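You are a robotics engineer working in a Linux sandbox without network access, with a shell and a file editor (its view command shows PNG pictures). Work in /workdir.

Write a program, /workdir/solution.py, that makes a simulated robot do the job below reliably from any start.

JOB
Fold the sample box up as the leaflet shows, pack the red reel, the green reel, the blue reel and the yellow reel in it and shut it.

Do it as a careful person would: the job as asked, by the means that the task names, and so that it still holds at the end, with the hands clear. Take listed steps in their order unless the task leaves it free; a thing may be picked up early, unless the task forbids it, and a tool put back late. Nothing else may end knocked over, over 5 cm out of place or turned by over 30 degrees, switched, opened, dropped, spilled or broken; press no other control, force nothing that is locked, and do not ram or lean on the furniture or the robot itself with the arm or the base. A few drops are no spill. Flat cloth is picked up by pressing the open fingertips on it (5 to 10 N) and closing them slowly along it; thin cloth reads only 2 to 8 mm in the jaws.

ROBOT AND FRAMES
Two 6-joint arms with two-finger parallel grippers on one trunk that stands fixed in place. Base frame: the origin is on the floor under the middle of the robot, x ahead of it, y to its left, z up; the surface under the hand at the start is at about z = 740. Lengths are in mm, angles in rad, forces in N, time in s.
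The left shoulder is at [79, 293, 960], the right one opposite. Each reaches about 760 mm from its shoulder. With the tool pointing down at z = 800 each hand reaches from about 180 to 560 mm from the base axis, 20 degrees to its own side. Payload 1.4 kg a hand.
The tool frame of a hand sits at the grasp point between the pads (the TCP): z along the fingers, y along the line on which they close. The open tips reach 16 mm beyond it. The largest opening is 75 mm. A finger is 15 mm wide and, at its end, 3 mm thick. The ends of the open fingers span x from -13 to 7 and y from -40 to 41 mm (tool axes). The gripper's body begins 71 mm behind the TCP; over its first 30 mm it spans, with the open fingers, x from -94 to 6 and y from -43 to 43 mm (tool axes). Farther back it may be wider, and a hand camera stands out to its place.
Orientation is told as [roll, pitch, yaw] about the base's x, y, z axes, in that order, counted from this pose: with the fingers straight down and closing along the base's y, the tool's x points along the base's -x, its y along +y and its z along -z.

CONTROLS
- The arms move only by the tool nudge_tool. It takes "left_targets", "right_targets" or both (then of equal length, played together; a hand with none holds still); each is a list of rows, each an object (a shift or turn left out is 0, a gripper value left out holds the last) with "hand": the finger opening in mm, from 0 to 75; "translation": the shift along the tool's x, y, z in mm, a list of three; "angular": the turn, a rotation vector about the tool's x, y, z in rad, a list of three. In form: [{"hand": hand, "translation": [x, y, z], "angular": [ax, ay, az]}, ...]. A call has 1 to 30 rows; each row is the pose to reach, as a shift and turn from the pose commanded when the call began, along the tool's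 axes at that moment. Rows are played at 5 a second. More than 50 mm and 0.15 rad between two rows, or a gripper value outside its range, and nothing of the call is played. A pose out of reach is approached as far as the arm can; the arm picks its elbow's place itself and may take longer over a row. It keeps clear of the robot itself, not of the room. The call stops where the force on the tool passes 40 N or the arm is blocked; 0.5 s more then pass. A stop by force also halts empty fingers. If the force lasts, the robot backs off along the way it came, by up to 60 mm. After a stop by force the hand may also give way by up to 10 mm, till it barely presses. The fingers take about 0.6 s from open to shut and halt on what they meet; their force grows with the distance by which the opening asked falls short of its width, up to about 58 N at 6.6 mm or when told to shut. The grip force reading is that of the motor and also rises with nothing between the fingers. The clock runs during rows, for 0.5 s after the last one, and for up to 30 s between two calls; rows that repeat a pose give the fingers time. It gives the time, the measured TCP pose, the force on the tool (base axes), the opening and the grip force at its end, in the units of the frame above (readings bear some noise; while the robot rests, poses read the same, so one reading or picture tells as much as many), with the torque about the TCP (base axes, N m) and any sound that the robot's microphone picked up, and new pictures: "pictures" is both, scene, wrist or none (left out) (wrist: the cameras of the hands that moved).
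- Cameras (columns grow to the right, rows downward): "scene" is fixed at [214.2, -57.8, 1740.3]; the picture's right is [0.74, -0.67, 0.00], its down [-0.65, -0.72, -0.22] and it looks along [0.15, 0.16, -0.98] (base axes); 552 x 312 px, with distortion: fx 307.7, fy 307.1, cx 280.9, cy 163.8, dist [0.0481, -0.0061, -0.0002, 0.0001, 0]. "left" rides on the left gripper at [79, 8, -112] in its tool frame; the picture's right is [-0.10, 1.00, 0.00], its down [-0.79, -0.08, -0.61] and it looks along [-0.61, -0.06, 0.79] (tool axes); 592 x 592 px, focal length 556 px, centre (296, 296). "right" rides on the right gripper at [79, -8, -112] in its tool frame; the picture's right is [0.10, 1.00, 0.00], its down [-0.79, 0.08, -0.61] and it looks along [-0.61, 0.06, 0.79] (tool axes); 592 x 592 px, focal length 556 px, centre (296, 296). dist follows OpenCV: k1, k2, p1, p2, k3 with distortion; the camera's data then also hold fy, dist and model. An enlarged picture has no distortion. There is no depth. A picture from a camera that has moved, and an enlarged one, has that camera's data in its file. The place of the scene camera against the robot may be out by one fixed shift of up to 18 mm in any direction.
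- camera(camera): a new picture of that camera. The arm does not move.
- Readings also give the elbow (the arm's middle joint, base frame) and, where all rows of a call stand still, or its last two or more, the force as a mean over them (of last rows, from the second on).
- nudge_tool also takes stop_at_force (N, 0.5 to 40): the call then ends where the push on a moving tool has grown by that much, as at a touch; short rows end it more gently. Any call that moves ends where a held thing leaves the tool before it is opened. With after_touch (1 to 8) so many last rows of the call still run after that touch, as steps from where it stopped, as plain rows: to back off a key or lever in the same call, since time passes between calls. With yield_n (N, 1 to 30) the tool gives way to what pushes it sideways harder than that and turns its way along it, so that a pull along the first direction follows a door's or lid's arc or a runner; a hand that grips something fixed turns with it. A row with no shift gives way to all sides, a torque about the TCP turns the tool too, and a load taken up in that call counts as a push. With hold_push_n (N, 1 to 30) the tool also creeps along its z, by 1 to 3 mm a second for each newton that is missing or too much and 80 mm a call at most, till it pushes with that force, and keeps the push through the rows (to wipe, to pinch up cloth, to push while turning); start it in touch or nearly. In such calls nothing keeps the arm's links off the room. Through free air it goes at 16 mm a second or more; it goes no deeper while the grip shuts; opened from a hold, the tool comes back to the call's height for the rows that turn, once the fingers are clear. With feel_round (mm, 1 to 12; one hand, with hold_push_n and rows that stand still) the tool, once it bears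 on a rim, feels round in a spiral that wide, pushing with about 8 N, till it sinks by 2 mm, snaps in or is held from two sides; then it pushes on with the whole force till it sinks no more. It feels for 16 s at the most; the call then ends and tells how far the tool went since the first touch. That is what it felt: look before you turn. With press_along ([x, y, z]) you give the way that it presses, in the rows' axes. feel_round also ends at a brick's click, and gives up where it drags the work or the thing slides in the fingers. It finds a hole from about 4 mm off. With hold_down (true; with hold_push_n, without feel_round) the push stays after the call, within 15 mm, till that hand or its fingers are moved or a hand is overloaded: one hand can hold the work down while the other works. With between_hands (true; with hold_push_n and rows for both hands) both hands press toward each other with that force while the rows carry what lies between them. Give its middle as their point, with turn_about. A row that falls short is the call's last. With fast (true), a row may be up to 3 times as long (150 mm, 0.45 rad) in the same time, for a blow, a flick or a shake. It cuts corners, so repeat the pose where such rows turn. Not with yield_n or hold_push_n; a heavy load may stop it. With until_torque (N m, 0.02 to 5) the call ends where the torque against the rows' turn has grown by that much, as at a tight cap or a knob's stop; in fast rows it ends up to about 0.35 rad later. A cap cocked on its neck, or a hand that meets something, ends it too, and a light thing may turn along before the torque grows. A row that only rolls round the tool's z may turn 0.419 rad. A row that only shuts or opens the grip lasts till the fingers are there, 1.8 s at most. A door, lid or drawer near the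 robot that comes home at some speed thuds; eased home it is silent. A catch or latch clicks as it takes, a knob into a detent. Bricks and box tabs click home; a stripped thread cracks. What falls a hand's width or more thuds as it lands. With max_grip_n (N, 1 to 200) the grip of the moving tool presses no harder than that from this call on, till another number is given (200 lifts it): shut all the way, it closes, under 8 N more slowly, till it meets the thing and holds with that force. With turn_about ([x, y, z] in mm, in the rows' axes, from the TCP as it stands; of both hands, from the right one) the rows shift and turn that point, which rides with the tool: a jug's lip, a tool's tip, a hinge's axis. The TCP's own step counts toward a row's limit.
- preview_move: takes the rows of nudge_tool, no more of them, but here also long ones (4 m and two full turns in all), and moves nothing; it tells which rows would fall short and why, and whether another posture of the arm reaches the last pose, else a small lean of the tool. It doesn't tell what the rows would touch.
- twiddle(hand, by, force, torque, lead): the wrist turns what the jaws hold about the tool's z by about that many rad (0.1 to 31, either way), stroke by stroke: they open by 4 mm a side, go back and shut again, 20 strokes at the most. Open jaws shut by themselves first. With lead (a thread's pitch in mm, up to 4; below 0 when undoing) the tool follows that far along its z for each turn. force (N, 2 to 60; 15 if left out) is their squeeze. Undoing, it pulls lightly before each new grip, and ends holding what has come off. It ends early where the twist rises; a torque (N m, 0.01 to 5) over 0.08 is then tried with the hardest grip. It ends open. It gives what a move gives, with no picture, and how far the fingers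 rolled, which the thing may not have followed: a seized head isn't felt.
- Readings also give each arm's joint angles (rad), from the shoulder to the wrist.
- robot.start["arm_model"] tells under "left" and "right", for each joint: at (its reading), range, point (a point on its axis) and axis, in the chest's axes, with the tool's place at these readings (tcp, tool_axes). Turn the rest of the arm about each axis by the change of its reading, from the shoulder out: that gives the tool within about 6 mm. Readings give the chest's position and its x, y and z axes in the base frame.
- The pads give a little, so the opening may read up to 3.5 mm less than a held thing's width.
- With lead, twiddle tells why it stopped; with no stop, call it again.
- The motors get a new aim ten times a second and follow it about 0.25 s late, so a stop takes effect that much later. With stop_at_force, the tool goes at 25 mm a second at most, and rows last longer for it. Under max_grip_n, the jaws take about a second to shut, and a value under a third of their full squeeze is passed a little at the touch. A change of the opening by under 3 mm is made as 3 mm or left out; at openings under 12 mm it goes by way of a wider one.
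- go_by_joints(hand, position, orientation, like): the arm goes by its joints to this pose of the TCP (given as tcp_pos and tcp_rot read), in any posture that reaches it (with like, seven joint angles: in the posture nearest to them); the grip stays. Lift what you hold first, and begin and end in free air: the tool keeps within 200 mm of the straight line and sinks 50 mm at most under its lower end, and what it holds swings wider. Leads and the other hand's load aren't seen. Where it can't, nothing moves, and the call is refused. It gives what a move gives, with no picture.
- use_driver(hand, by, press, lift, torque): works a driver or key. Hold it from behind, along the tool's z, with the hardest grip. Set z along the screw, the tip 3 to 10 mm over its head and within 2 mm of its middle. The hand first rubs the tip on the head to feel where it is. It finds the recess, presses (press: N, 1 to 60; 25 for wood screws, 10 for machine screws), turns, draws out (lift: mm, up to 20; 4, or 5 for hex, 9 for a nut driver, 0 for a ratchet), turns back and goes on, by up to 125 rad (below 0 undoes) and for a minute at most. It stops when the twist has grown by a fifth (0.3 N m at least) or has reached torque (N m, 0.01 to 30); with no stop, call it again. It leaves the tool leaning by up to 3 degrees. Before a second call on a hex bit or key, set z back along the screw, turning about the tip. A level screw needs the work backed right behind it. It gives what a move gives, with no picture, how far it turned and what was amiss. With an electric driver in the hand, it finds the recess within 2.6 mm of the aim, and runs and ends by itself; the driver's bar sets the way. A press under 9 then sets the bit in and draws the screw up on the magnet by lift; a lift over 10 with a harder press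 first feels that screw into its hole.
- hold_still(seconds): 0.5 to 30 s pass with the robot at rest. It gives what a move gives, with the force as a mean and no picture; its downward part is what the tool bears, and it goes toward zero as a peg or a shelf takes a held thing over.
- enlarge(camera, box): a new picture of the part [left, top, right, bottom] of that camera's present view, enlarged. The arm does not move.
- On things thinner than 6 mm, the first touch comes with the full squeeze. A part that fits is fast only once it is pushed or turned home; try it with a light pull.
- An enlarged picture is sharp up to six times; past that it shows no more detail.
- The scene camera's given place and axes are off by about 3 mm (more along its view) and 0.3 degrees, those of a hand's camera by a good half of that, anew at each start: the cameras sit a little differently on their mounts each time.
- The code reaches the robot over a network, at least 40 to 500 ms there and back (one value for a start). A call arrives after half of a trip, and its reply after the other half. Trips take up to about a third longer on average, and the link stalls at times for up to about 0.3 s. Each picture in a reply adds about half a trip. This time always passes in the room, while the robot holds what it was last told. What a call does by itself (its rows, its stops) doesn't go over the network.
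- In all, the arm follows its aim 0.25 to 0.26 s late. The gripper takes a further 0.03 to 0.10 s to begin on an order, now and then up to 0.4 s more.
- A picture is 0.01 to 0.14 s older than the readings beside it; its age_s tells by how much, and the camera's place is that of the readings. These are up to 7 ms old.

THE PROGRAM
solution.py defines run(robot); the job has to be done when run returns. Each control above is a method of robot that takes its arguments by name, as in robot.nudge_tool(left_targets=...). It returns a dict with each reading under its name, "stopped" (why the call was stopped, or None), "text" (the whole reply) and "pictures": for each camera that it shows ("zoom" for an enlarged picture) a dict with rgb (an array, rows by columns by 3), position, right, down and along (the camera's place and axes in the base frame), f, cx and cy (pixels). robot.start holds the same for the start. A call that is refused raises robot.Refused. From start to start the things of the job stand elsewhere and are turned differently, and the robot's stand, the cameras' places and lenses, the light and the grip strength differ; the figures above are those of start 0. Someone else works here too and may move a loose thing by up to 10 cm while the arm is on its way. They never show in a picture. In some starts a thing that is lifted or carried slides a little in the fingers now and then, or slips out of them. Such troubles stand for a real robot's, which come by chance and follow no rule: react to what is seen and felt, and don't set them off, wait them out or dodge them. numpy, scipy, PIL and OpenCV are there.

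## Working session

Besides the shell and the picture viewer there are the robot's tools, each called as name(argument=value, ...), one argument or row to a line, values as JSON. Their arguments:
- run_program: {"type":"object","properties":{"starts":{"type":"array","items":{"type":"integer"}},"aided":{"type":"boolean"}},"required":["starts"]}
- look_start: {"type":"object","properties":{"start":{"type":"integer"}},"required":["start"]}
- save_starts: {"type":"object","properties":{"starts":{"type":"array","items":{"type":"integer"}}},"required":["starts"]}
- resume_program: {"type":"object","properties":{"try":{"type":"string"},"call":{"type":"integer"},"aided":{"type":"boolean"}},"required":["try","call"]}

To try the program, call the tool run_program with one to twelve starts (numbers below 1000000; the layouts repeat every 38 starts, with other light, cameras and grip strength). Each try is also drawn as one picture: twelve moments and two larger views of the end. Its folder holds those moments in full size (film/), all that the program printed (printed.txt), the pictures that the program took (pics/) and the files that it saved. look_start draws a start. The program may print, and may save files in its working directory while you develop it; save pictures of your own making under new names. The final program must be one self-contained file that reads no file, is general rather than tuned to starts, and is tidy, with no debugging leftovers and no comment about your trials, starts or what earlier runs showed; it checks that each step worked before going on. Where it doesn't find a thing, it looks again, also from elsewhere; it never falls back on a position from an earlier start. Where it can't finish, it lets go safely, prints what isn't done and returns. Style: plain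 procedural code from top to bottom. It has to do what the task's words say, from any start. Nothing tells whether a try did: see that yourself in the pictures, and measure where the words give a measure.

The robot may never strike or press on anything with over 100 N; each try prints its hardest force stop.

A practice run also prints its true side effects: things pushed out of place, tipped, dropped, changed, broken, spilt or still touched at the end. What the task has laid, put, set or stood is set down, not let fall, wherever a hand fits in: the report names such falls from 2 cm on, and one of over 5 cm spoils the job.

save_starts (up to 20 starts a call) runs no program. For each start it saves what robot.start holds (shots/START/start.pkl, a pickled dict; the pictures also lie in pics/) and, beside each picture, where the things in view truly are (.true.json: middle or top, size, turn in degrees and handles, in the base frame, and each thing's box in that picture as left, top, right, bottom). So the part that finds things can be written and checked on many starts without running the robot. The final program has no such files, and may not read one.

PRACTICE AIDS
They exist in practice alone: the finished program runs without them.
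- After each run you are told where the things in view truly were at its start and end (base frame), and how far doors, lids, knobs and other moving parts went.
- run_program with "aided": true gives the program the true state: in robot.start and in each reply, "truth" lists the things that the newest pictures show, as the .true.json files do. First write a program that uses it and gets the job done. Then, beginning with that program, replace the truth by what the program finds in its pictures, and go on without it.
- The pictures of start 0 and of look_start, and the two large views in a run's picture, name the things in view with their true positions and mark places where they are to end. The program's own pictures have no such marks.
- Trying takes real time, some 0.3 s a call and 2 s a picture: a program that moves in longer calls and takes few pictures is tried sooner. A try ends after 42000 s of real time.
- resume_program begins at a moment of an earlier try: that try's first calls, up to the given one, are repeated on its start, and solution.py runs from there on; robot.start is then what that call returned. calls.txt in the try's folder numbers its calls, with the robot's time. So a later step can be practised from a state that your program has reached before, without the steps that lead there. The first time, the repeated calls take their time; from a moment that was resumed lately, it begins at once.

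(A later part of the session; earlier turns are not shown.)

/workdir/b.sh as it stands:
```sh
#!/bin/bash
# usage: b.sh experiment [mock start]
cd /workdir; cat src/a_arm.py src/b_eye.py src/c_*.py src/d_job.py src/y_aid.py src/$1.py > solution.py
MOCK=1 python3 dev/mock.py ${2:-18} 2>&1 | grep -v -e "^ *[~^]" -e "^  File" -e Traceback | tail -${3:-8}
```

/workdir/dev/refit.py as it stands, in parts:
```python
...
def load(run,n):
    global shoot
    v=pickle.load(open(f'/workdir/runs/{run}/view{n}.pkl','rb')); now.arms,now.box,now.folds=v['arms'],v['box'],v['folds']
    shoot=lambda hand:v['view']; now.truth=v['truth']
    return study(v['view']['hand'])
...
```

```bash
cd /workdir; cat src/c_z_front.py src/c_zy_reels.py src/c_zz_lid.py src/d_job.py
```

```text
# ---------------------------------------------------------------- the front wall

AHEAD = (381, 387, 397)


def swung(w, pitch, shift, push, twist):
    """A waypoint carried along with the box, which is tipped nose down about its front crease and shifted."""
    R, centre = turn(with_box(Y), -np.radians(pitch)), in_box(-71.6, 0, 0)
    return way(centre + R @ (w['at'] - centre) + with_box(X) * shift, R @ w['axes'], w['tip'], with_box(push), w['jaw'],
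               twist=with_box(-Y) * twist)


def break_front():
    """Takes the box by a side wall and tips it on to its nose, so that the table bends the front wall up."""
    def side(angle, h=12, jaw=0, lean=-.25):
        return on_side(angle, -48, h, jaw, lean)

    def tipped(degrees, load=1):
        shift = max(nearest, np.interp(degrees, [5, 30, 56], [345, 395, 445])) - now.box[0]
        down, twist = np.interp(degrees, [0, 15, 30], [6, 6, 4]), np.interp(degrees, [0, 10, 25], [100, 500, 300])
        return swung(side(84), degrees, shift, load * np.array([1.5 * (15 < degrees < 56), 0, -down]), load * twist)

    nearest = np.clip(now.first_x - 20, AHEAD[1], 435)       # the front wall has to be over the table, as it was at first
    take_side(-48, 12, -.25)
    move(step=10, left=[side(84), tipped(0, 0)])
    move(left=[tipped(a) for a in np.linspace(0, 68, 24)])
    move(left=[tipped(a, np.interp(a, [34, 68], [0, .8])) for a in np.linspace(68, 0, 18)])
    now.box = np.array([AHEAD[1], 0, 0.0])
    move(step=10, left=[side(84), side(76), side(74, jaw=30), side(74, 75, 30, 0)])


def course(keys, step):
    """Rows of numbers a step apart along the line through the key rows, measured by their first two columns."""
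    keys = np.array(keys, float)
    length = np.r_[0, np.linalg.norm(np.diff(keys[:, :2], axis=0), axis=1).cumsum()]
    return np.column_stack([np.interp(np.linspace(0, length[-1], int(length[-1] / step) + 2), length, column) for column in keys.T])


def roll_front():
    """While the left hand holds the box, the right one stands the front wall up and wipes the inner wall over."""
    def pad(u, z, jaw=40, roll=.1):
        axes = turn(Y, roll) @ facing(np.pi / 2, np.interp(u, [-154, -84], [.3, .68]))
        return way(in_box(u, -46, z), with_box(axes), (4, jaw / 2, 16), jaw=jaw)

    def behind(angle, back=0, up=0):
        depth, roll, a = np.interp(angle, [45, 90], [13, 24]), np.interp(angle, [50, 90], [-.1, .1]), np.radians(angle)
        return pad(-73 - 102 * np.cos(a) - depth * np.tan(roll) - back, 1.4 + 102 * np.sin(a) - depth + up, 40, roll)

    rest = now.folds['front']
    wipe = [(-72, 80, 40), (-62, 79, 40), (-53, 73, 40), (-47, 63, 40), (-44, 53, 40), (-43, 44, 25), (-43, 38, 15)]
    take_side(10)
    move(step=10, left=[dict(on_side(92, 10), push=-UP * push) for push in (5, 16)])
    move(step=12, options=dict(max_grip_n=200), right=travel('right', behind(rest, 9, 50)) + [behind(rest, 9), behind(rest)])
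    work('right', [behind(angle) for angle in np.linspace(rest + 3, 90, 12)], 'left', 6)
    work('right', [pad(*row) for row in course(wipe, 3.5)], 'left')
    move(right=stay('right', -UP * 6), left=stay('left', -UP * 10))
    now.folds['left side'] = 88
    let_side_go(10)


def lock_front():
    """The left hand's far fingertip takes the inner wall over and turns it down, and a rolling pinch sets its tabs in their slots."""
    def pinch(angle, roll=.12, clear=0, up=0, push=0, shut=False):
        a = np.radians(angle)
        u, z = -66 + 35 * np.cos(a) + 1.5 * np.sin(a), 51.5 - 35 * np.sin(a) + 1.5 * np.cos(a)
        jaw = (u + 73.5) * np.cos(roll) + (50 - z) * np.sin(roll) + clear
        axes = with_box(turn(Y, roll) @ facing(-np.pi / 2, .55))
        return way(in_box(u, 42, z + up), axes, (6, jaw / 2, 16), -UP * push, 0 if shut else jaw)

    move(step=12, options=dict(max_grip_n=25), left=travel('left', pinch(22, 0, 16, 40), 860) + [pinch(22, 0, 16)])
    move(left=[pinch(a, .05, 12, push=np.interp(a, [22, 30], [0, 4])) for a in (26, 30, 34)], right=stay('right', -UP * 2))
    lift_off('right', 60)
    park('right')
    for a in np.arange(38, 84, 6):
        move(left=pinch(a, .12, np.interp(a, [34, 52], [12, 0]), push=4))
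    grip('left', pinch(90, push=4), 25)
    for roll in .2, .28, .36:
        move(left=dict(pinch(90, roll, up=-(roll - .12) * 12, push=7, shut=True), rows=3))
    move(left=[pinch(90, .12, shut=True), pinch(90, 0, 25), pinch(90, 0, 25, 70)])


def press_top():
    """Presses the rolled top of the front wall level."""
    def top(z, push=0):
        return way(in_box(-68, 0, z), with_box(facing(0, .05)), (0, 0, 16), -UP * push, 60)

    move(left=travel('left', top(70), 850))
    move(step=6, left=[top(52), top(52, 20), top(52, 20)])
    move(left=[top(52), top(80)])


LOCKED = {'front': 90, 'top': 88, 'inner': 92, 'left side': 90, 'right side': 90, 'left front ear': 90, 'right front ear': 90}


def close_front():
    for _ in range(3):
        get_ready('left', (325, 376, 397) if now.folds.get('front', 0) < 15 else AHEAD, (-100, 30, 150, 0), 'left side', 'front')
        if now.folds['front'] < 15:
            break_front()
            now.folds['front'] = 30
        else:
            now.sounds = ''
            roll_front()
            lock_front()
            if 'click' in now.sounds:
                now.folds.update(LOCKED)
                survey('left', OVERVIEW)
                return press_top()
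    raise Trouble('the tabs have not clicked')



# ---------------------------------------------------------------- the reels

REEL_WIDTH, REEL_TOP = 54, 23
# Reel: its hue, the hand on its side and its place in the box.
REELS = {'red': (0, 'left', (37, 31)), 'green': (135, 'left', (-15, 31)),
         'blue': (222, 'right', (37, -31)), 'yellow': (46, 'right', (-15, -31))}


def spot_reels(view):
    """Where a hand's camera sees reels: each is found by its dark hole and named by the hue round that."""
    eye, axes = pose = camera_pose(view)
    middle, steps = eye + axes[:, 2] * (TABLE + REEL_TOP - eye[2]) / axes[2, 2], np.arange(-280, 280, .8)
    grid = np.stack(np.meshgrid(middle[0] + steps, middle[1] + steps, TABLE + REEL_TOP), -1)[:, :, 0]
    rgb = cv2.GaussianBlur(np.float32(view['rgb']), (0, 0), .8) * past_fingers(view)[..., None]
    plan = sample(rgb, project(view, pose, grid))
    ring = np.abs(np.hypot(*np.mgrid[-12:13, -12:13]) - 11) < .7
    bright = plan.max(2)
    holes = cv2.erode(bright, np.uint8(ring), borderValue=0) > 1.7 * cv2.blur(bright, (5, 5)) + 12
    found = {}
    for column, row in cv2.connectedComponentsWithStats(np.uint8(holes))[3][1:]:
        around = np.median(cv2.getRectSubPix(plan, ring.shape, (column, row))[ring], axis=0)
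        hue, saturation, _ = cv2.cvtColor(np.float32([[around]]) / 255, cv2.COLOR_RGB2HSV)[0, 0]
        for colour, (own, _, _) in REELS.items():
            if saturation > .15 and abs((hue - own + 180) % 360 - 180) < (12 if own < 90 else 30):
                found[colour] = grid[0, 0, :2] + .8 * np.array([column, row])
    return found


def at_reel(spot, heading, up=0, back=0, jaw=None, push=0):
    """The fingers on both sides of a reel, leaning so that they take up least room, and away from the robot when near it."""
    axes = turn(Y, np.clip((255 - spot[0]) / 120, 0, .15)) @ facing(heading, .35)
    return way([*spot[:2], TABLE + 9 + up], axes, (0, 0, 16 + back), -UP * push, jaw)


def search(hand, colour):
    """Looks for a reel on a hand's side of the table and in the box."""
    s = SIDE[hand]
    for x, y in (370, 300), (270, 300), (450, 400), (450, 200), (300, 420), (300, 180), (520, 300), (330, 40), (450, 40):
        look_at(hand, [x, s * y, TABLE], 200)
        spot = spot_reels(shoot(hand)).get(colour)
        if spot is not None:
            return spot
    raise Trouble(f'the {colour} reel is not to be seen')


def platform_gap(w):
    """How far the open gripper and its camera stay from the platform that the arms stand on."""
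    edges = np.array([[(7, 41, 16), (7, 64, -60)], [(-8, 41, 16), (-80, 64, -60)], [(-80, 64, -60), (-94, 64, -75)],
                      [(7, 64, -60), (7, 72, -100)], [(86, 45, -108), (100, 20, -125)], [(86, 45, -108), (7, 20, -100)]])
    points = np.linspace(edges[:, 0], edges[:, 1], 12).reshape(-1, 3)
    x, _, z = ((np.r_[points, points * [1, -1, 1]] - w['tip']) @ w['axes'].T + w['at']).T
    return np.maximum(x - 164, z - 856).min()


def heading_for(hand, spot, attempt):
    """A heading at which the hand can take a reel; another one at each attempt."""
    reach, gaps = spot - now.arms[hand].points[0][:2], {}
    for roll in 0, .7, -.7, 1.2, -1.2, 1.5, -1.5, 1.8, -1.8:
        heading = np.arctan2(reach[1], reach[0]) - SIDE[hand] * roll
        ways = [at_reel(spot, heading, *offset) for offset in ((0, 0), (22, 0), (0, 75), (90, 0))]
        if all(in_reach(hand, w) for w in ways):
            gaps[heading] = min(12, *map(platform_gap, ways))
    if not gaps:
        raise Trouble(f'a reel at {spot.round()} is out of reach')
    best = [heading for heading, gap in gaps.items() if gap > max(gaps.values()) - 3]
    return best[attempt % len(best)]


def pick(hand, colour, spot, attempt):
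    """Looks at a reel from close by until it is under the fingers and takes it; tells whether it is held."""
    for _ in range(4):
        heading = heading_for(hand, spot, attempt)
        move(settle=2, **{hand: travel(hand, at_reel(spot, heading, 0, 75, 75), 835)})
        last, spot = spot, spot_reels(shoot(hand)).get(colour)
        if spot is None:
            spot = search(hand, colour)
        elif np.linalg.norm(spot - last) < 12:
            move(step=15, **{hand: [at_reel(spot, heading, 22), at_reel(spot, heading)]})
            width = grip(hand, at_reel(spot, heading), 25)
            if abs(width - REEL_WIDTH + 1) < 5:
                move(step=15, **{hand: at_reel(spot, heading, 70)})
                return opening(hand) > REEL_WIDTH - 6
            move(**{hand: [at_reel(spot, heading, jaw=75), at_reel(spot, heading, 70)]})
            break
    return False


def put(hand, u, v):
    """Lowers the held reel where there is room, slides it to its place and lets go."""
    heading, start = now.box[2], in_box(u - 12, v, 0)
    move(**{hand: travel(hand, at_reel(start, heading, 65), 835)})
    move(step=8, **{hand: [at_reel(start, heading, 1), at_reel(in_box(u, v, 0), heading, 0), at_reel(in_box(u, v, 0), heading, -1, push=1)]})
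    jaw = now.arms[hand].goal['jaw'] = opening(hand) + 7
    move(step=12, **{hand: [dict(at_reel(in_box(u, v, 0), heading, jaw=jaw), rows=3), at_reel(in_box(u, v, 0), heading, 70)]})


def pack(colour):
    _, hand, place = REELS[colour]
    for attempt in range(6):
        spot = spot_reels(get_ready(hand, (345, 371, 385), OVERVIEW)[0]).get(colour)
        if spot is not None and np.linalg.norm(spot - in_box(*place, 0)[:2]) < 11:
            return park(hand)
        if pick(hand, colour, search(hand, colour) if spot is None else spot, attempt):
            put(hand, *place)
    raise Trouble(f'the {colour} reel is not in its place')


# ---------------------------------------------------------------- the lid

LID_LOOK = (125, 0, 120, 0)


def break_back():
    """Takes the lid by a wing and stands it up once, while the other hand holds the box down."""
    def wing(back, jaw=0, h=26):
        R, shift = panel_pose('left wing', {**now.folds, 'back': back})
        return way(in_box(*(R @ [175, 76.9 + h, 0] + shift)), with_box(facing(0, np.interp(back, [0, 85], [.2, 1.1]))), (-2, 0, 4), jaw=jaw)

    start = now.folds['back']
    park('left')
    hold_down('right', -10, -24, 20, 24, .7)
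    move(left=travel('left', wing(start, 40, 66), 815))
    move(step=12, left=wing(start, 40))
    grip('left', wing(start), 8)
    work('left', [wing(angle) for angle in np.arange(start + 4, 89, 4)], 'right', 5)
    ease_off('left', [wing(angle) for angle in np.arange(84, 38, -4)], 'right')
    move(left=[wing(38, 30), wing(38, 30, 85)])
    lift_off('right')
    park('right')
    now.folds['back'] = 36


def raise_lid():
    for _ in range(3):
        get_ready('left', (345, 358, 364), OVERVIEW)
        survey('left', LID_LOOK, 'back')
        if now.folds['back'] > 22:
            return park('left')
        survey('left', OVERVIEW)
        break_back()
    raise Trouble('the lid does not stay up')


def behind_lid(back, lid, clear=0, up=0, push=0):
    """The left hand's far pad behind the lid's far end."""
    R, shift = panel_pose('lid', {'back': back, 'lid': lid})
    angle = back + lid
    end = R @ [250.7, np.interp(angle, [130, 155], [30, 40]), -CARD / 2] + shift
    down = R @ [-20, 0, 0] if angle > 90 else np.array([0, 0, -np.interp(angle, [45, 80], [14, 20])])
    axes = with_box(facing(np.interp(angle, [30, 60], [-1.45, -np.pi / 2]), np.interp(angle, [30, 80], [.95, .65])))
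    return way(in_box(*(end + down + [clear, 0, up])), axes, (4, 31, 16), -UP * push, 62)


def astride_front(jaw, back=0, push=0):
    """The right hand's fingers astride the front wall, leaning so that the far one makes a slide for the tuck."""
    return way(in_box(-66.5, -45, 42), with_box(turn(Y, -.52) @ facing(np.pi / 2, .68)), (6, 0, 16 + back), -UP * push, jaw)


def push_lid(angles):
    """Takes the back wall and the lid through pairs of angles."""
    for back, lid in angles:
        move(left=dict(behind_lid(back, lid), push=needed_push('left', 4)))
        if np.linalg.norm(lag('left')) > 24:
            raise Trouble('the lid has caught on something')


def swing_lid():
    """The left hand brings the lid over, while the right one holds the box and guides the tuck in."""
    back, lid = now.folds['back'], now.folds.get('lid', 0)
    move(step=12, options=dict(max_grip_n=4), right=travel('right', raised(astride_front(30), 35), 850) + [astride_front(30)])
    move(right=[dict(astride_front(17), rows=4), dict(astride_front(17, push=4.5), rows=3)])
    move(step=15, left=travel('left', behind_lid(back, lid, 14, 40), 905) + [behind_lid(back, lid, 14), behind_lid(back, lid)])
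    push_lid((angle, lid) for angle in np.arange(back + 3, 90, 3))
    push_lid((90, angle) for angle in np.r_[np.arange(lid, 77, 3), 78])
    move(step=5, right=[astride_front(17), astride_front(17, 25)])
    move(right=astride_front(17, 60))
    park('right')
    push_lid((90, angle) for angle in np.arange(80, 91, 2))
    move(left=dict(behind_lid(90, 90, push=12), rows=5))
    move(left=dict(behind_lid(90, 90, -3), rows=6))
    move(step=3, left=behind_lid(90, 90, -6, 20))
    lift_off('left', 50)


def shut_lid():
    get_ready('left', (364, 371, 379), OVERVIEW)
    place = now.box
    survey('left', LID_LOOK, 'back')
    now.box = place
    park('left')
    swing_lid()
    park('left')


# ---------------------------------------------------------------- the job

JOB = [('lay the blank ready', lay_out),
       ('fold the left side up', raise_side, 'left'),
       ('fold the right side up', raise_side, 'right'),
       ('fold the left ears in', fold_ears, 'left'),
       ('fold the right ears in', fold_ears, 'right'),
       ('roll the front wall over', close_front),
       ('fold the tuck up', raise_tuck),
       ('fold the left wing up', raise_wing, 'left'),
       ('fold the right wing up', raise_wing, 'right'),
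       ('crease the back wall', raise_lid),
       *[(f'pack the {colour} reel', pack, colour) for colour in REELS],
       ('shut the lid', shut_lid)]


def attempt(what, step, *arguments):
    """Does a step, letting go and starting it over after any trouble; tells whether it is done."""
    for _ in range(3):
        try:
            step(*arguments)
            return True
        except Trouble as trouble:
            print(f'Trying to {what}: {trouble}.')
        try:
            let_go()
        except Trouble as trouble:
            print(f'Letting go: {trouble}.')
    return False


def run(robot):
    set_up(robot)
    for done, task in enumerate(JOB):
        if not attempt(*task):
            print('Not done:', ', '.join(what for what, *_ in JOB[done:]) + '.')
            return
    print('The box is folded, packed and shut.')
```

```bash
cd /workdir; cat src/y_aid.py; for i in 0 1 2 3 4; do echo "--- e$i"; cat src/e$i.py; done; ls dev; cat gap.sh
```

```text
# ================================================================ development aids
import pickle, os, time
np.set_printoptions(precision=2, suppress=True, linewidth=190)
NAMES = {'inner wall': 'inner', 'wall top': 'top', 'front wall': 'front', 'back wall': 'back', 'left lid wing': 'left wing', 'right lid wing': 'right wing', 'lid flap': 'tuck'}
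_call = call
now.count = 0; now.truth = []; now.shots = []
MOCK = bool(os.environ.get('MOCK'))
def call(control, **a):
    r = _call(control, **a); now.count += 1
    if r.get('truth'): now.truth = list({**{t['name']: t for t in now.truth}, **{t['name']: t for t in r['truth']}}.values())
    odd = [l for l in r['text'].split('\n') if not l.startswith(('left_', 'right_', 'chest', 't:', 'left joints', 'right joints')) and l.strip()]
    if odd and control == 'nudge_tool': print('   TEXT', now.count, odd)
    return r
def note(*a):
    if not MOCK: print('  .', *a)
def true_box():
    if MOCK and now.box is not None: return now.box
    for t in now.truth:
        if t['name'] == 'sample box': return np.array([t['centre'][0], t['centre'][1], np.radians((t['yaw'] + 180) % 180 - 90)])
    return now.box
def true_folds():
    out = {}
    for t in now.truth:
        if 'now' in t and t['name'].startswith('sample box '):
            n = t['name'][11:]; out['tuck' if 'tuck' in n else NAMES.get(n, n)] = t['now']
    return out
def scene(): call('camera', camera='scene')
def zoom(u=0, v=0, size=200):
    c = call('camera', camera='scene')['pictures']['scene']; d = (in_box(u, v, 20) - c['position']) @ np.column_stack([c['right'], c['down'], c['along']])
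    x, y = c['f'] * d[:2] / d[2] + [c['cx'], c['cy']]; k = size * c['f'] / d[2]
    return call('enlarge', camera='scene', box=[int(max(0, x - k * 1.3)), int(max(0, y - k * .75)), int(x + k * 1.3), int(y + k * .75)])['pictures']['zoom']
def state(tag, *hands, look=True):
    if MOCK: return
    if look: scene()
    s = f'{tag} #{now.count}'
    for h in hands:
        w = now.arms[h].goal; p, R = tool_pose(h)
        s += f" {h[0]} e{(turn(UP, now.box[2]).T @ (p + R @ w['tip'] - w['at'])).round().astype(int).tolist()} F{np.round(now.reply[h + '_force']).astype(int).tolist()} o{opening(h)} g{now.reply[h + '_grasp_force']:.0f}".replace(', ', ',')
    b = [t for t in now.truth if t['name'] == 'sample box']
    if b: s += f" | {b[0]['centre'][0]:.0f},{b[0]['centre'][1]:.0f},{b[0]['centre'][2]:.0f} y{b[0]['yaw'] + 90:.0f} t{b[0]['tilt']}"
    seen = vars(now).setdefault('shown', {}); new = {n: a for n, a in true_folds().items() if abs(a - seen.get(n, 0)) > 1.5}; seen.update(new)
    s += ' ' + ' '.join((''.join(w[0] for w in n.split()) if ' ' in n else n) + f'={a:.0f}' for n, a in sorted(new.items()))
    print(s, now.sounds); now.sounds = ''
def save(name):
    if MOCK: return
    pickle.dump({k: v for k, v in vars(now).items() if k not in ('robot', 'shots')}, open(f'ck{now.count}.pkl', 'wb'))
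def restore(robot, path):
    vars(now).update(pickle.load(open(path if '/' in path else f'/workdir/ck/{path}.pkl', 'rb'))); now.robot = robot
    if MOCK: robot.adopt(now)
    elif abs(robot.start['t'] - now.reply['t']) > .8: print('RESUME MISMATCH', robot.start['t'], now.reply['t'])
short = lambda n: ''.join(w[0] for w in n.split()) if ' ' in n else n
def wrap(name, after=None, before=None):
    f = globals()[name]
    def g(*a, **k):
        if before: before(*a, **k)
        r = f(*a, **k)
        if after: after(r, *a, **k)
        return r
    globals()[name] = g
def boxerr():
    e = (now.box - true_box()) * [1, 1, 57.3]; return f"{now.box[0]:.0f},{now.box[1]:.0f},{now.box[2] * 57.3:.0f} err {e[0]:.1f},{e[1]:.1f},{e[2]:.1f}"
def after_survey(r, hand, look, *creases):
    t = true_folds(); print(f'  see #{now.count}', hand[0], boxerr(), ' '.join(f"{short(n)}={now.folds[n]:.0f}({t.get(n, np.nan):.0f})" for n in creases), len(r), now.sounds)
    pickle.dump(dict(views=[{k: x for k, x in v.items() if k != 'maps'} for v in r], creases=creases, folds=now.before, true=t, box=true_box(), after=(now.box, dict(now.folds))), open(f'survey{now.count}.pkl', 'wb'))
    for n in creases:
        if CHEAT and n in t and abs(now.folds[n] - t[n]) > 5: print('  WRONG', n); now.folds[n] = t[n]
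CHEAT = False
def before_step(what, *a):
    now.step = [j[0] for j in JOB].index(what); print(f'== {now.step} {what} #{now.count}'); save('')
def resume(robot, path, first=None, last=99):
    restore(robot, path)
    for task in JOB[now.step if first is None else first:last + 1]:
        if not attempt(*task): return print('FAILED')
wrap('attempt', before=before_step)
if not MOCK:
    wrap('survey', after_survey, lambda *a: vars(now).update(before=dict(now.folds), truth=[]))
    wrap('locate', lambda r: print('  locate', boxerr()))
    wrap('place_box', lambda r, *a: r or print('  no fit', now.count))
    wrap('read_creases', lambda r, v, n: r or print('  no angle', n, now.count))
    wrap('match_outline', lambda r, *a: r or print('  no match', now.count))
    wrap('fit_errors', lambda r, *a: setattr(now, 'misses', r))
    wrap('calibrate', lambda r, h: print('  cal', len(now.misses), round(max(now.misses), 2), boxerr()))
else:
    import sys
    def match_outline(*a): return True
    def fit_errors(*a): return [0]
    def locate(): now.box = true_box()
    study = lambda hand: shoot(hand); read_creases = lambda v, c: [now.folds.setdefault(n, 0) for n in c] or True
    def place_box(view, *a):
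        if os.environ.get('OFF'):
            e = np.array(eval(os.environ['OFF'])); p = vars(now).get('place')
            if p and is_at(p): now.box = np.array([p[1 + int(e[0])], e[1] * 15.9, e[2] * .041])
        view['box'] = now.box
        return True
    wrap('get_ready', before=lambda h, p, *a: setattr(now, 'place', p))
    wrap('lock_front', lambda r: setattr(now, 'sounds', 'click'))
    now.put = {}
    wrap('put', lambda r, hand, u, v: now.put.update({c: (u, v) for c in REELS if REELS[c][2] == (u, v)}))

_aims = aims
now.room = 9
def aims(hand, rows):
    out = _aims(hand, rows); w = min(out, key=lambda r: r.room)
    if MOCK and w.room < .04: print('   room', hand, now.count, round(w.room, 3), w.goal['at'].round(), w.aim)
    return out

def room(hand, w):
    arm = now.arms[hand]; p = w['at'] - w['axes'] @ w['tip']; q = posture(hand, p, w['axes']); q, miss = inverse(arm, p, w['axes'], q)
    r = np.minimum(q - arm.limits[:, 0], arm.limits[:, 1] - q)
    return f'{r.min():5.2f}j{r.argmin()}' if miss < 1 else '  far  '
if MOCK:
    lag = lambda hand: np.zeros(3)
    needed_push = lambda hand, most: np.zeros(3)
    if os.environ.get('NOPUSH'): STIFFNESS = STIFFNESS * 1000

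def tab(tag, *hands):
    if MOCK: return
    f = {}
    for c in ('scene', 'right', 'left'):
        call('camera', camera=c); f.update(true_folds())
        if c == 'scene': state(tag, *hands, look=False)
        if {'front', 'top', 'inner'} <= set(f): break
    if {'front', 'top', 'inner'} <= set(f):
        R, s = panel_pose('inner', f); print('      f/t/i', f['front'], f['top'], f['inner'], 'tab', (R @ [-173.9, 0, 0] + s)[[0, 2]].round(1))
    else: print(f)

RECT = {'base': (-71.6, 71.5, -81.5, 81.5), 'front': (-119.7, -71.6, -81.8, 81.8), 'top': (-126.4, -119.7, -78.2, 78.2), 'inner': (-171, -126.4, -77, 77),
        'back': (71.5, 119.6, -80.8, 80.8), 'lid': (119.6, 250.7, -76.9, 76.9), 'tuck': (250.7, 290.2, -65, 65), 'left side': (-68.2, 68.2, 81.5, 128.1),
        'left front ear': (-127, -68.2, 84, 126.4), 'left back ear': (68.2, 122.6, 84, 126.4), 'left wing': (150, 235, 76.9, 115.8)}
RECT.update({n.replace('left', 'right'): (a, b, -d, -c) for n, (a, b, c, d) in RECT.items() if 'left' in n})
def hull_points(o):
    t = np.linspace(0, 1, 39)[:, None]; out = []
    for s in 1, -1:
        a = np.array([[7, o / 2, 16], [7, o / 2 + 3, 16], [-8, o / 2 + 3, 16], [-8, o / 2, 16]]); b = np.array([[7, o / 2, -60], [7, o / 2 + 27, -60], [-80, o / 2 + 27, -60], [-80, o / 2, -60]])
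        for i in range(4):
            for k in np.linspace(0, 1, 7)[:-1]:
                out.append(((a[i] * (1 - k) + a[(i + 1) % 4] * k) * (1 - t) + (b[i] * (1 - k) + b[(i + 1) % 4] * k) * t) * [1, s, 1])
    g = lambda x, y, z: np.stack(np.meshgrid(x, y, z), -1).reshape(-1, 3)
    w = max(o / 2 + 27, 43)
    out += [g(np.linspace(-94, 7, 18), np.linspace(-w, w, 18), [-62, -75]), g([-60, -30, 7], np.linspace(-65, 65, 20), [-80, -100]), g(np.linspace(60, 100, 8), np.linspace(-30, 30, 10), [-105, -125])]
    return np.concatenate(out)
def clearance(p, R, o, folds, limit=12):
    P = (hull_points(o) @ R.T + p - in_box(0, 0, 0)) @ turn(UP, now.box[2]); H = hull_points(o); out = {}
    for n, (a, b, c, d) in RECT.items():
        Q, s = panel_pose(n, folds); L = (P - s) @ Q
        e = np.abs(L - [(a + b) / 2, (c + d) / 2, 0]) - [(b - a) / 2, (d - c) / 2, 1.4]
        dist = np.linalg.norm(e.clip(0), axis=1) + e.max(1).clip(max=0)
        if dist.min() < limit: out[n] = f'{dist.min():.0f}@{H[dist.argmin()].round().astype(int).tolist()}'.replace(' ', '')
    if P[:, 2].min() < limit: out['table'] = f'{P[:, 2].min():.0f}'
    return out
def clear_way(w, folds, o=None, limit=12): return clearance(w['at'] - w['axes'] @ w['tip'], w['axes'], w['jaw'] if o is None else o, {**now.folds, **folds}, limit)

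_shoot = shoot
def shoot(hand):
    v = _shoot(hand)
    if not MOCK:
        now.shots.append(dict(view=v, arms=pickle.loads(pickle.dumps(now.arms)), box=now.box, folds=dict(now.folds), truth=now.truth, first_x=now.first_x, count=now.count, caller=[f.name for f in __import__('traceback').extract_stack()[-8:]]))
        pickle.dump(now.shots.pop(), open(f'view{now.count}.pkl', 'wb'))
    return v
if MOCK:
    def spot_reels(view):
        r = [np.array(t['centre'][:2]) for f in ('scene', 'left', 'right') for t in __import__('json').load(open(f"/workdir/shots/{__import__('sys').argv[1]}/pics/000_{f}.true.json"))['things'] if t['name'] == 'reel']
        r = sorted({tuple(p) for p in r}, key=lambda p: -p[1])
        return {c: in_box(*now.put[c], 0)[:2] if c in now.put else np.array(p) for c, p in zip(REELS, r)}
    _grip = grip
    def grip(hand, w, force):
        o = _grip(hand, w, force)
        if w['tip'][2] == 16 and abs(w['at'][2] - 749) < .1: o = now.reply[hand + '_opening'] = now.arms[hand].goal['jaw'] = 53
        return o
def restore_view(robot, path):
    v = pickle.load(open(path, 'rb')); now.robot, now.reply = robot, robot.start
    now.arms, now.box, now.folds, now.count, now.truth, now.first_x = v['arms'], v['box'], v['folds'], v['count'], v['truth'], v.get('first_x') or v['box'][0]
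    if MOCK: robot.adopt(now)
def trace(*hands, cams=('scene',), every=1):
    """state after each move"""
    global move
    plain = vars(trace).setdefault('plain', move)
    def traced(**k):
        try: plain(**k)
        finally:
            trace.n += 1
            if not MOCK and trace.n % every == 0:
                for c in cams: call('camera', camera=c)
                state('   ', *hands, look=False)
    trace.n = 0; move = traced if hands else plain
def after(robot, run, n):
    """resumes right after the survey that ended at call n"""
    restore_view(robot, f'/workdir/runs/{run}/view{n}.pkl'); s = pickle.load(open(f'/workdir/runs/{run}/survey{n}.pkl', 'rb'))
    now.box, now.folds = s.get('after', (np.mean([v['box'] for v in s['views']], axis=0), {**now.folds, **{c: s['true'][c] for c in s['creases']}}))
--- e0
if not MOCK:
    for n, hs in (('break_crease', ()), ('sweep', ()), ('break_ear', ()), ('break_front', ()), ('roll_front', ('right',)), ('lock_front', ()), ('push_lid', ('left', 'right')), ('swing_lid', ())):
        wrap(n, lambda r, *a, n=n, hs=hs: state('    ' + n, *hs))
CHEAT = True
--- e1
if not MOCK:
    for n, hs in (('break_crease', ()), ('sweep', ()), ('break_ear', ()), ('break_front', ()), ('roll_front', ('right',)), ('lock_front', ()), ('push_lid', ('left', 'right')), ('swing_lid', ())):
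        wrap(n, lambda r, *a, n=n, hs=hs: state('    ' + n, *hs))
CHEAT = True
def run(robot):
    resume(robot, '/workdir/runs/102_start3/ck65.pkl')
--- e2
if not MOCK:
    for n, hs in (('break_crease', ()), ('sweep', ()), ('break_ear', ()), ('break_front', ()), ('roll_front', ('right',)), ('lock_front', ()), ('push_lid', ('left', 'right')), ('swing_lid', ())):
        wrap(n, lambda r, *a, n=n, hs=hs: state('    ' + n, *hs))
CHEAT = True
def run(robot):
    after(robot, '103_start3', 260)
    roll_front()
    trace('left', cams=('scene', 'left'))
    lock_front()
    trace()
    now.folds.update(LOCKED); survey('left', OVERVIEW); press_top(); state('pressed')
    for task in JOB[6:]:
        if not attempt(*task): break
--- e3
def looks():
    for u, v, d, h, lean in (70, -30, 220, -1.57, 0), (70, 0, 210, -1.57, .5), (70, 0, 210, -1.1, .5), (70, 0, 210, -1.8, .3):
        look_at('left', in_box(u, v, 0), d, now.box[2] + h, lean); shoot('left'); print('view', now.count, tool_pose('left')[0].round())
def run(robot):
    after(robot, '105_start3', 756)
    looks(); now.folds['back'] = 35
    park('left')
    global push_lid
    plain = push_lid
    def push_lid(angles):
        for i, (b, l) in enumerate(angles):
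            plain([(b, l)])
            if not MOCK and (l > 50 and i % 2 == 0 or i % 6 == 0):
                now.truth = []
                for c in 'scene', 'left', 'right': call('camera', camera=c)
                state(f'{b},{l}', 'left', 'right', look=False)
    try: swing_lid()
    except Trouble as t:
        print(t); state('x', 'left', 'right'); let_go()
    park('left'); state('end'); looks()
--- e4
if not MOCK:
    for n, hs in (('break_crease', ()), ('sweep', ()), ('break_ear', ()), ('break_front', ()), ('roll_front', ('right',)), ('lock_front', ()), ('push_lid', ('left', 'right')), ('swing_lid', ())):
        wrap(n, lambda r, *a, n=n, hs=hs: state('    ' + n, *hs))
CHEAT = True
def traced(name, n, *cams):
    f = globals()[name]
    def g(fl, *a):
        if fl.name in n: trace(fl.hand, cams=cams or (fl.hand,))
        try: f(fl, *a)
        finally: trace()
    globals()[name] = g
traced('sweep', ['tuck']); traced('break_crease', ['right wing'])
def run(robot):
    resume(robot, '/workdir/runs/105_start3/ck360.pkl', 6, 13)
    attempt('shut the lid', get_ready, 'left', (364, 371, 379), OVERVIEW)
aid.py
cal0.pkl
cal1.pkl
e1.py
e10.py
e11.py
e12.py
e13.py
e14.py
e15.py
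e2.py
e3.py
e4.py
e5.py
e6.py
e7.py
e8.py
e9.py
fit2.py
fitpairs.py
kin.py
links.py
load.py
mock.py
mot.py
mot2.py
reangle.py
recal.py
refit.py
resid.py
resid2.py
resurvey.py
sheet.py
src_old9
steps.py
t1.py
t10.py
t11.py
t12.py
t13.py
t14.py
t2.py
t3.py
t4.py
t5.py
t6.py
t7.py
t8.py
t9.py
tv.py
vis.py
#!/bin/bash
# least arm gaps, commanded and actual, and other flags
cd /workdir; for n in "" 1; do NOPUSH=$n GAP=${3:-25} ./b.sh $1 ${2:-7} 400 > /tmp/gap.txt; echo "nopush=$n: $(grep ARMS /tmp/gap.txt | awk '{printf "%s:%s ",$2,$3}')"; [ -z "$n" ] && grep -v ARMS /tmp/gap.txt | tail -${4:-8}; done
```

```bash
cd /workdir; ls runs | tail -12; ls runs/106_start3 | head -50; tail -60 runs/106_start3/printed.txt; cat dev/mock.py
```

```text
096_start7
097_start7
098_start3
099_start3
100_start3
101_start3
102_start3
103_start3
104_start3
105_start3
106_start3
107_start3
calls.txt
film
film.png
pics
printed.txt
solution.py
view759.pkl
view761.pkl
view763.pkl
view765.pkl
view876.pkl
view878.pkl
view880.pkl
view882.pkl
view 759 [437.  59. 941.]
view 761 [440. 133. 904.]
view 763 [379. 119. 907.]
view 765 [460.  96. 928.]
38,0 #775 l e[-2,-1,0] F[0,1,-2] o62.3 g0 r e[-7,-6,-10] F[1,0,4] o17.8 g3 | 360,4,741 y0 t0 back=38 front=89 inner=92 lbe=86 lw=90 rbe=93 rfe=90 rs=89 rw=92 top=87 tuck=82 
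56,0 #784 l e[-1,1,0] F[7,-1,1] o62.3 g0 r e[-7,-6,-10] F[0,0,4] o17.7 g3 | 360,4,741 y0 t0 lid=2 
74,0 #793 l e[3,0,1] F[8,-2,2] o62.3 g0 r e[-7,-5,-9] F[0,1,5] o17.7 g3 | 360,4,741 y0 t0 lid=4 
90,0 #802 l e[1,0,0] F[6,-1,1] o62.3 g0 r e[-7,-5,-9] F[1,0,5] o17.7 g2 | 359,5,741 y0 t0 lbe=89 ls=90 lid=7 
90,18 #811 l e[2,1,2] F[4,1,-1] o62.3 g1 r e[-8,-5,-10] F[-1,0,4] o17.7 g2 | 358,5,742 y1 t0 back=90 lid=12 
90,36 #820 l e[-1,-1,-1] F[5,-1,0] o62.3 g0 r e[-8,-5,-10] F[0,0,5] o17.7 g3 | 358,6,741 y1 t0 lid=32 
90,54 #829 l e[-1,1,-1] F[5,-2,1] o62.3 g0 r e[-8,-5,-10] F[1,0,5] o17.6 g3 | 358,6,741 y1 t0 lid=51 
90,60 #834 l e[1,2,-1] F[4,0,1] o62.3 g0 r e[-8,-5,-10] F[0,0,5] o17.6 g2 | 358,6,741 y1 t0 lid=57 
90,66 #839 l e[8,-5,7] F[4,0,3] o62.4 g1 r e[-8,-5,-10] F[0,0,4] o17.6 g2 | 358,6,741 y1 t0  
90,72 #844 l e[5,-3,5] F[4,1,6] o62.4 g0 r e[-8,-5,-10] F[0,0,4] o17.6 g2 | 357,6,741 y2 t0 lid=67 tuck=98 
90,78 #849 l e[0,-1,-2] F[1,1,3] o62.4 g0 r e[-8,-5,-10] F[1,1,5] o17.7 g3 | 357,7,741 y2 t0 lid=78 tuck=110 
   TEXT 850 ['stopped in row 5 (right hand): the held thing left the tool; the commanded pose is now the measured one']
90,80 #857 l e[-2,0,0] F[0,-1,1] o62.3 g0 r e[-2,-1,0] F[-2,0,-2] o74.8 g0 | 357,10,741 y6 t0 lid=79 tuck=97 
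90,84 #862 l e[2,-2,4] F[-1,1,2] o62.1 g0 r e[-2,-1,0] F[-2,1,-2] o74.8 g0 | 357,10,741 y6 t0 back=88 lid=83 tuck=94 
90,88 #867 l e[6,-4,6] F[0,1,3] o62.3 g0 r e[-2,-1,0] F[-3,1,-1] o74.8 g0 | 357,10,741 y6 t0 lid=87 tuck=91 
end #874 | 356,11,741 y6 t0 lid=85 
view 876 [446.  55. 973.]
view 878 [451. 123. 929.]
view 880 [391. 113. 927.]
view 882 [471.  91. 959.]
import sys,pickle,json,runpy,numpy as np,os
sys.path.insert(0,'/workdir/dev')
exec(open('/workdir/dev/kin.py').read())
from links import *
HAND=np.load('/workdir/ck/hand.npy')
def near(B,k):
    (a,ra),(b,rb)=B;d=np.linalg.norm(a[k][:,None]-b[k],axis=2)-ra[:,None]-rb;i,j=np.unravel_index(d.argmin(),d.shape);H=np.r_[HAND,HAND[HAND[:,1]==1]]
    return [(int(H[n,0]),*H[n,2:5].round().astype(int).tolist()) for n in(i,j)],a[k][i].round().tolist()
class Refused(Exception):pass
class Mock:
    Refused=Refused
    def __init__(s,n):
        s.start=pickle.load(open(f'/workdir/shots/{n}/start.pkl','rb'));s.r=dict(s.start);s.m={h:make_model(s.start,h) for h in('left','right')}
        s.truth=json.load(open(f'/workdir/shots/{n}/pics/000_scene.true.json'))['things'];s.start['truth']=s.truth;s.n=0
        s.pose={h:(np.array(s.r[h+'_tcp_pos']),rpy(s.r[h+'_tcp_rot'])) for h in s.m}
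        s.q={h:ik(s.m[h],*s.pose[h],np.array(s.r[h+'_joint angles'])[JOINTS])[0] for h in s.m}
    def out(s,pics=()):
        s.n+=1;r=dict(s.r,truth=s.truth,stopped=None,text='',pictures={k:s.start['pictures'].get(k,s.start['pictures']['scene']) for k in pics})
        for h in s.m:
            q=np.zeros(7);q[JOINTS]=s.q[h];r[h+'_joint angles']=q.tolist();r[h+'_tcp_pos']=s.pose[h][0].tolist();r[h+'_tcp_rot']=to_rpy(s.pose[h][1]).tolist()
        s.r=r;return r
    def nudge_tool(s,**a):
        hs=[h for h in s.m if h+'_targets' in a];T={h:[(s.q[h],*s.pose[h],s.r[h+'_opening'])] if h not in hs else [] for h in s.m}
        for h in hs:
            rows=a[h+'_targets'];assert 1<=len(rows)<=30;p0,R=s.pose[h];last=s.pose[h];bad=set();gap=99;where=[]
            for w in rows:
                p=p0+R@w.get('translation',[0,0,0]);Rn=R@Rot.from_rotvec(w.get('angular',[0,0,0])).as_matrix()
                assert np.linalg.norm(p-last[0])<=50 and np.linalg.norm(rotvec(last[1].T@Rn))<=.15,'long row';last=p,Rn
                s.q[h],e,mg=ik(s.m[h],p,Rn,s.q[h])
                if e>1 or mg.min()<0:bad.add(f'limit j{mg.argmin()}' if mg.min()<0 else 'reach')
                o=w.get('hand',s.r[h+'_opening']);assert 0<=w.get('hand',0)<=75;o=69 if o==0 and s.r[h+'_opening']>=66 and p[2]<765 else max(o,2.5);s.r[h+'_opening']=o
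                T[h].append((s.q[h],p,Rn,o));c=o/2+3.5;V=np.array([[7,c,16],[-8,c,16],[7,c+23,-60],[-80,c+23,-60],[-94,max(c+23,43),-75],[7,72,-100],[86,45,-108],[100,20,-125],[7,20,-100]])
                V=np.r_[V,V*[1,-1,1]]@Rn.T+p;t=np.linspace(0,1,12)[:,None,None];n=len(V)//2
                P=np.concatenate([(V[[i,i+n]]*t+V[[j,j+n]]*(1-t)).reshape(-1,3) for i,j in[(0,2),(1,3),(3,4),(2,5),(6,7),(6,8)]])
                z=P[(P[:,2]>775)&(P[:,2]<856),0]
                if len(z) and z.min()<166:gap,where=min((gap,where),(z.min()-164,p.round().tolist()));bad.add('platform')
            if bad:print('   MOCK',s.n,h,bad,round(gap),where or p.round())
            s.pose[h]=last
        B=[]
        for h,t in T.items():
            t=t*(len(rows)//len(t));fs=[link_frames(s.m[h]['pt'],s.m[h]['ax'],s.m[h]['at'],*r[:3]) for r in t]
            B.append(balls(HAND,(np.array([[f[0] for f in g] for g in fs]),np.array([[f[1] for f in g] for g in fs])),np.array([r[3] for r in t]),h))
        g=gaps(*B)
        if g.min()<float(os.environ.get('GAP',10)):print('   ARMS',s.n,round(g.min()),[T[h][min(g.argmin(),len(T[h])-1)][1].round().tolist() for h in T],near(B,g.argmin()))
        k=a.get('pictures');return s.out({'wrist':hs,'both':hs+['scene'],'scene':['scene']}.get(k,()))
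    def go_by_joints(s,hand,position,orientation,like=None):
        s.pose[hand]=np.array(position),rpy(orientation);s.q[hand]=ik(s.m[hand],*s.pose[hand],s.q[hand],200)[0];return s.out()
    def adopt(s,now):
        s.r=dict(now.reply);s.truth=now.truth
        for h,a in now.arms.items():
            s.pose[h]=a.sent;s.q[h]=a.aim.copy();s.m[h]=dict(at=a.zero,lim=a.limits,pt=a.points,ax=a.axes,p=a.tcp,R=a.tool)
    def camera(s,camera):return s.out([camera])
    def enlarge(s,camera,box):return s.out(['zoom'])
    def hold_still(s,seconds):return s.out()
    def preview_move(s,**a):return s.out()
os.makedirs('/tmp/mock',exist_ok=True);os.chdir('/tmp/mock')
g=runpy.run_path('/workdir/solution.py');G=g['run'].__globals__
for k in():
    if k in G:G[k]=lambda *a,**k:None
m=Mock(int(sys.argv[1]));g['run'](m);print('mock ok',m.n,'calls')
```

```bash
cd /workdir; cat shots/3/pics/000_scene.true.json | python3 -c "
import json,sys
d=json.load(sys.stdin)
for k,v in d.items():
    if k!='things': print(k,v)
for t in d['things']: print(t)
" | cut -c1-420; ls start0/pics; ls *.png 2>/dev/null; ls pics | head
```

```text
time_s 0.0
{'name': 'sample box', 'centre': [421.0, 24.0, 741.0], 'size': [163.0, 143.0, 3.0], 'yaw': -106.0, 'tilt': 0, 'foot_top_z': [740.0, 743.0], 'box': [262, 156, 318, 218]}
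{'name': 'reel', 'centre': [497.0, 382.0, 754.0], 'size': [54.0, 54.0, 20.0], 'yaw': -3.0, 'tilt': 0, 'foot_top_z': [744.0, 764.0], 'box': [224, 94, 240, 106]}
{'name': 'sample box inside', 'top': [423.0, 24.0, 743.0], 'size': [136.0, 106.0], 'yaw': -106.0}
{'name': 'reel', 'centre': [502.0, 472.0, 754.0], 'size': [54.0, 54.0, 20.0], 'yaw': -3.0, 'tilt': 0, 'foot_top_z': [744.0, 764.0], 'box': [207, 77, 224, 93]}
{'name': 'reel', 'centre': [479.0, -225.0, 754.0], 'size': [54.0, 54.0, 20.0], 'yaw': -111.0, 'tilt': 0, 'foot_top_z': [744.0, 764.0], 'box': [352, 215, 368, 233]}
{'name': 'reel', 'centre': [563.0, -257.0, 754.0], 'size': [54.0, 54.0, 20.0], 'yaw': -111.0, 'tilt': 0, 'foot_top_z': [744.0, 764.0], 'box': [374, 204, 392, 220]}
{'name': 'sample box right front ear', 'centre': [298.0, -50.0, 741.0], 'handles': [[278.0, -39.0, 741.0]], 'moves': 'turns', 'axis': [0.28, 0.96, 0.0], 'pivot': [326.0, -59.0, 741.0], 'now': -0.0, 'shut_open': [90.0, 0.0], 'box': [273, 218, 292, 236]}
{'name': 'sample box right side', 'centre': [392.0, -77.0, 741.0], 'moves': 'turns', 'axis': [-0.96, 0.28, 0.0], 'pivot': [399.0, -54.0, 741.0], 'now': -0.0, 'shut_open': [90.0, 0.0], 'box': [288, 207, 308, 228]}
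{'name': 'sample box left front ear', 'centre': [357.0, 153.0, 741.0], 'handles': [[333.0, 150.0, 741.0]], 'moves': 'turns', 'axis': [0.28, 0.96, 0.0], 'pivot': [386.0, 145.0, 741.0], 'now': -0.0, 'shut_open': [90.0, 0.0], 'box': [243, 165, 263, 184]}
{'name': 'sample box front wall', 'centre': [329.0, 51.0, 741.0], 'moves': 'turns', 'axis': [0.28, 0.96, 0.0], 'pivot': [353.0, 44.0, 741.0], 'now': -0.0, 'shut_open': [90.0, 0.0], 'box': [250, 177, 287, 226]}
{'name': 'sample box right back ear', 'centre': [483.0, -104.0, 741.0], 'handles': [[504.0, -106.0, 741.0]], 'moves': 'turns', 'axis': [-0.28, -0.96, 0.0], 'pivot': [457.0, -97.0, 741.0], 'now': 0.0, 'shut_open': [90.0, 0.0]}
{'name': 'sample box wall top', 'centre': [303.0, 59.0, 741.0], 'moves': 'turns', 'axis': [0.28, 0.96, 0.0], 'pivot': [307.0, 58.0, 741.0], 'now': -0.0, 'shut_open': [90.0, 0.0], 'box': [249, 184, 273, 225]}
{'name': 'sample box inner wall', 'centre': [277.0, 66.0, 741.0], 'handles': [[262.0, 71.0, 741.0]], 'moves': 'turns', 'axis': [0.28, 0.96, 0.0], 'pivot': [300.0, 60.0, 741.0], 'now': 0.0, 'shut_open': [90.0, 0.0], 'box': [238, 185, 273, 232]}
{'name': 'sample box left side', 'centre': [451.0, 126.0, 741.0], 'moves': 'turns', 'axis': [0.96, -0.28, 0.0], 'pivot': [444.0, 102.0, 741.0], 'now': -0.0, 'shut_open': [90.0, 0.0], 'box': [256, 145, 297, 176]}
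{'name': 'sample box back wall', 'centre': [513.0, -3.0, 741.0], 'moves': 'turns', 'axis': [-0.28, -0.96, 0.0], 'pivot': [490.0, 4.0, 741.0], 'now': -0.0, 'shut_open': [90.0, 0.0], 'box': [297, 149, 331, 189]}
{'name': 'second sample tray', 'centre': [521.0, -241.0, 746.0], 'size': [160.0, 200.0, 12.0], 'yaw': -111.0, 'tilt': 0, 'foot_top_z': [740.0, 752.0], 'box': [341, 184, 409, 254]}
000_left.json
000_left.png
000_right.json
000_right.png
000_scene.json
000_scene.png
a.png
b.png
leaf.png
```

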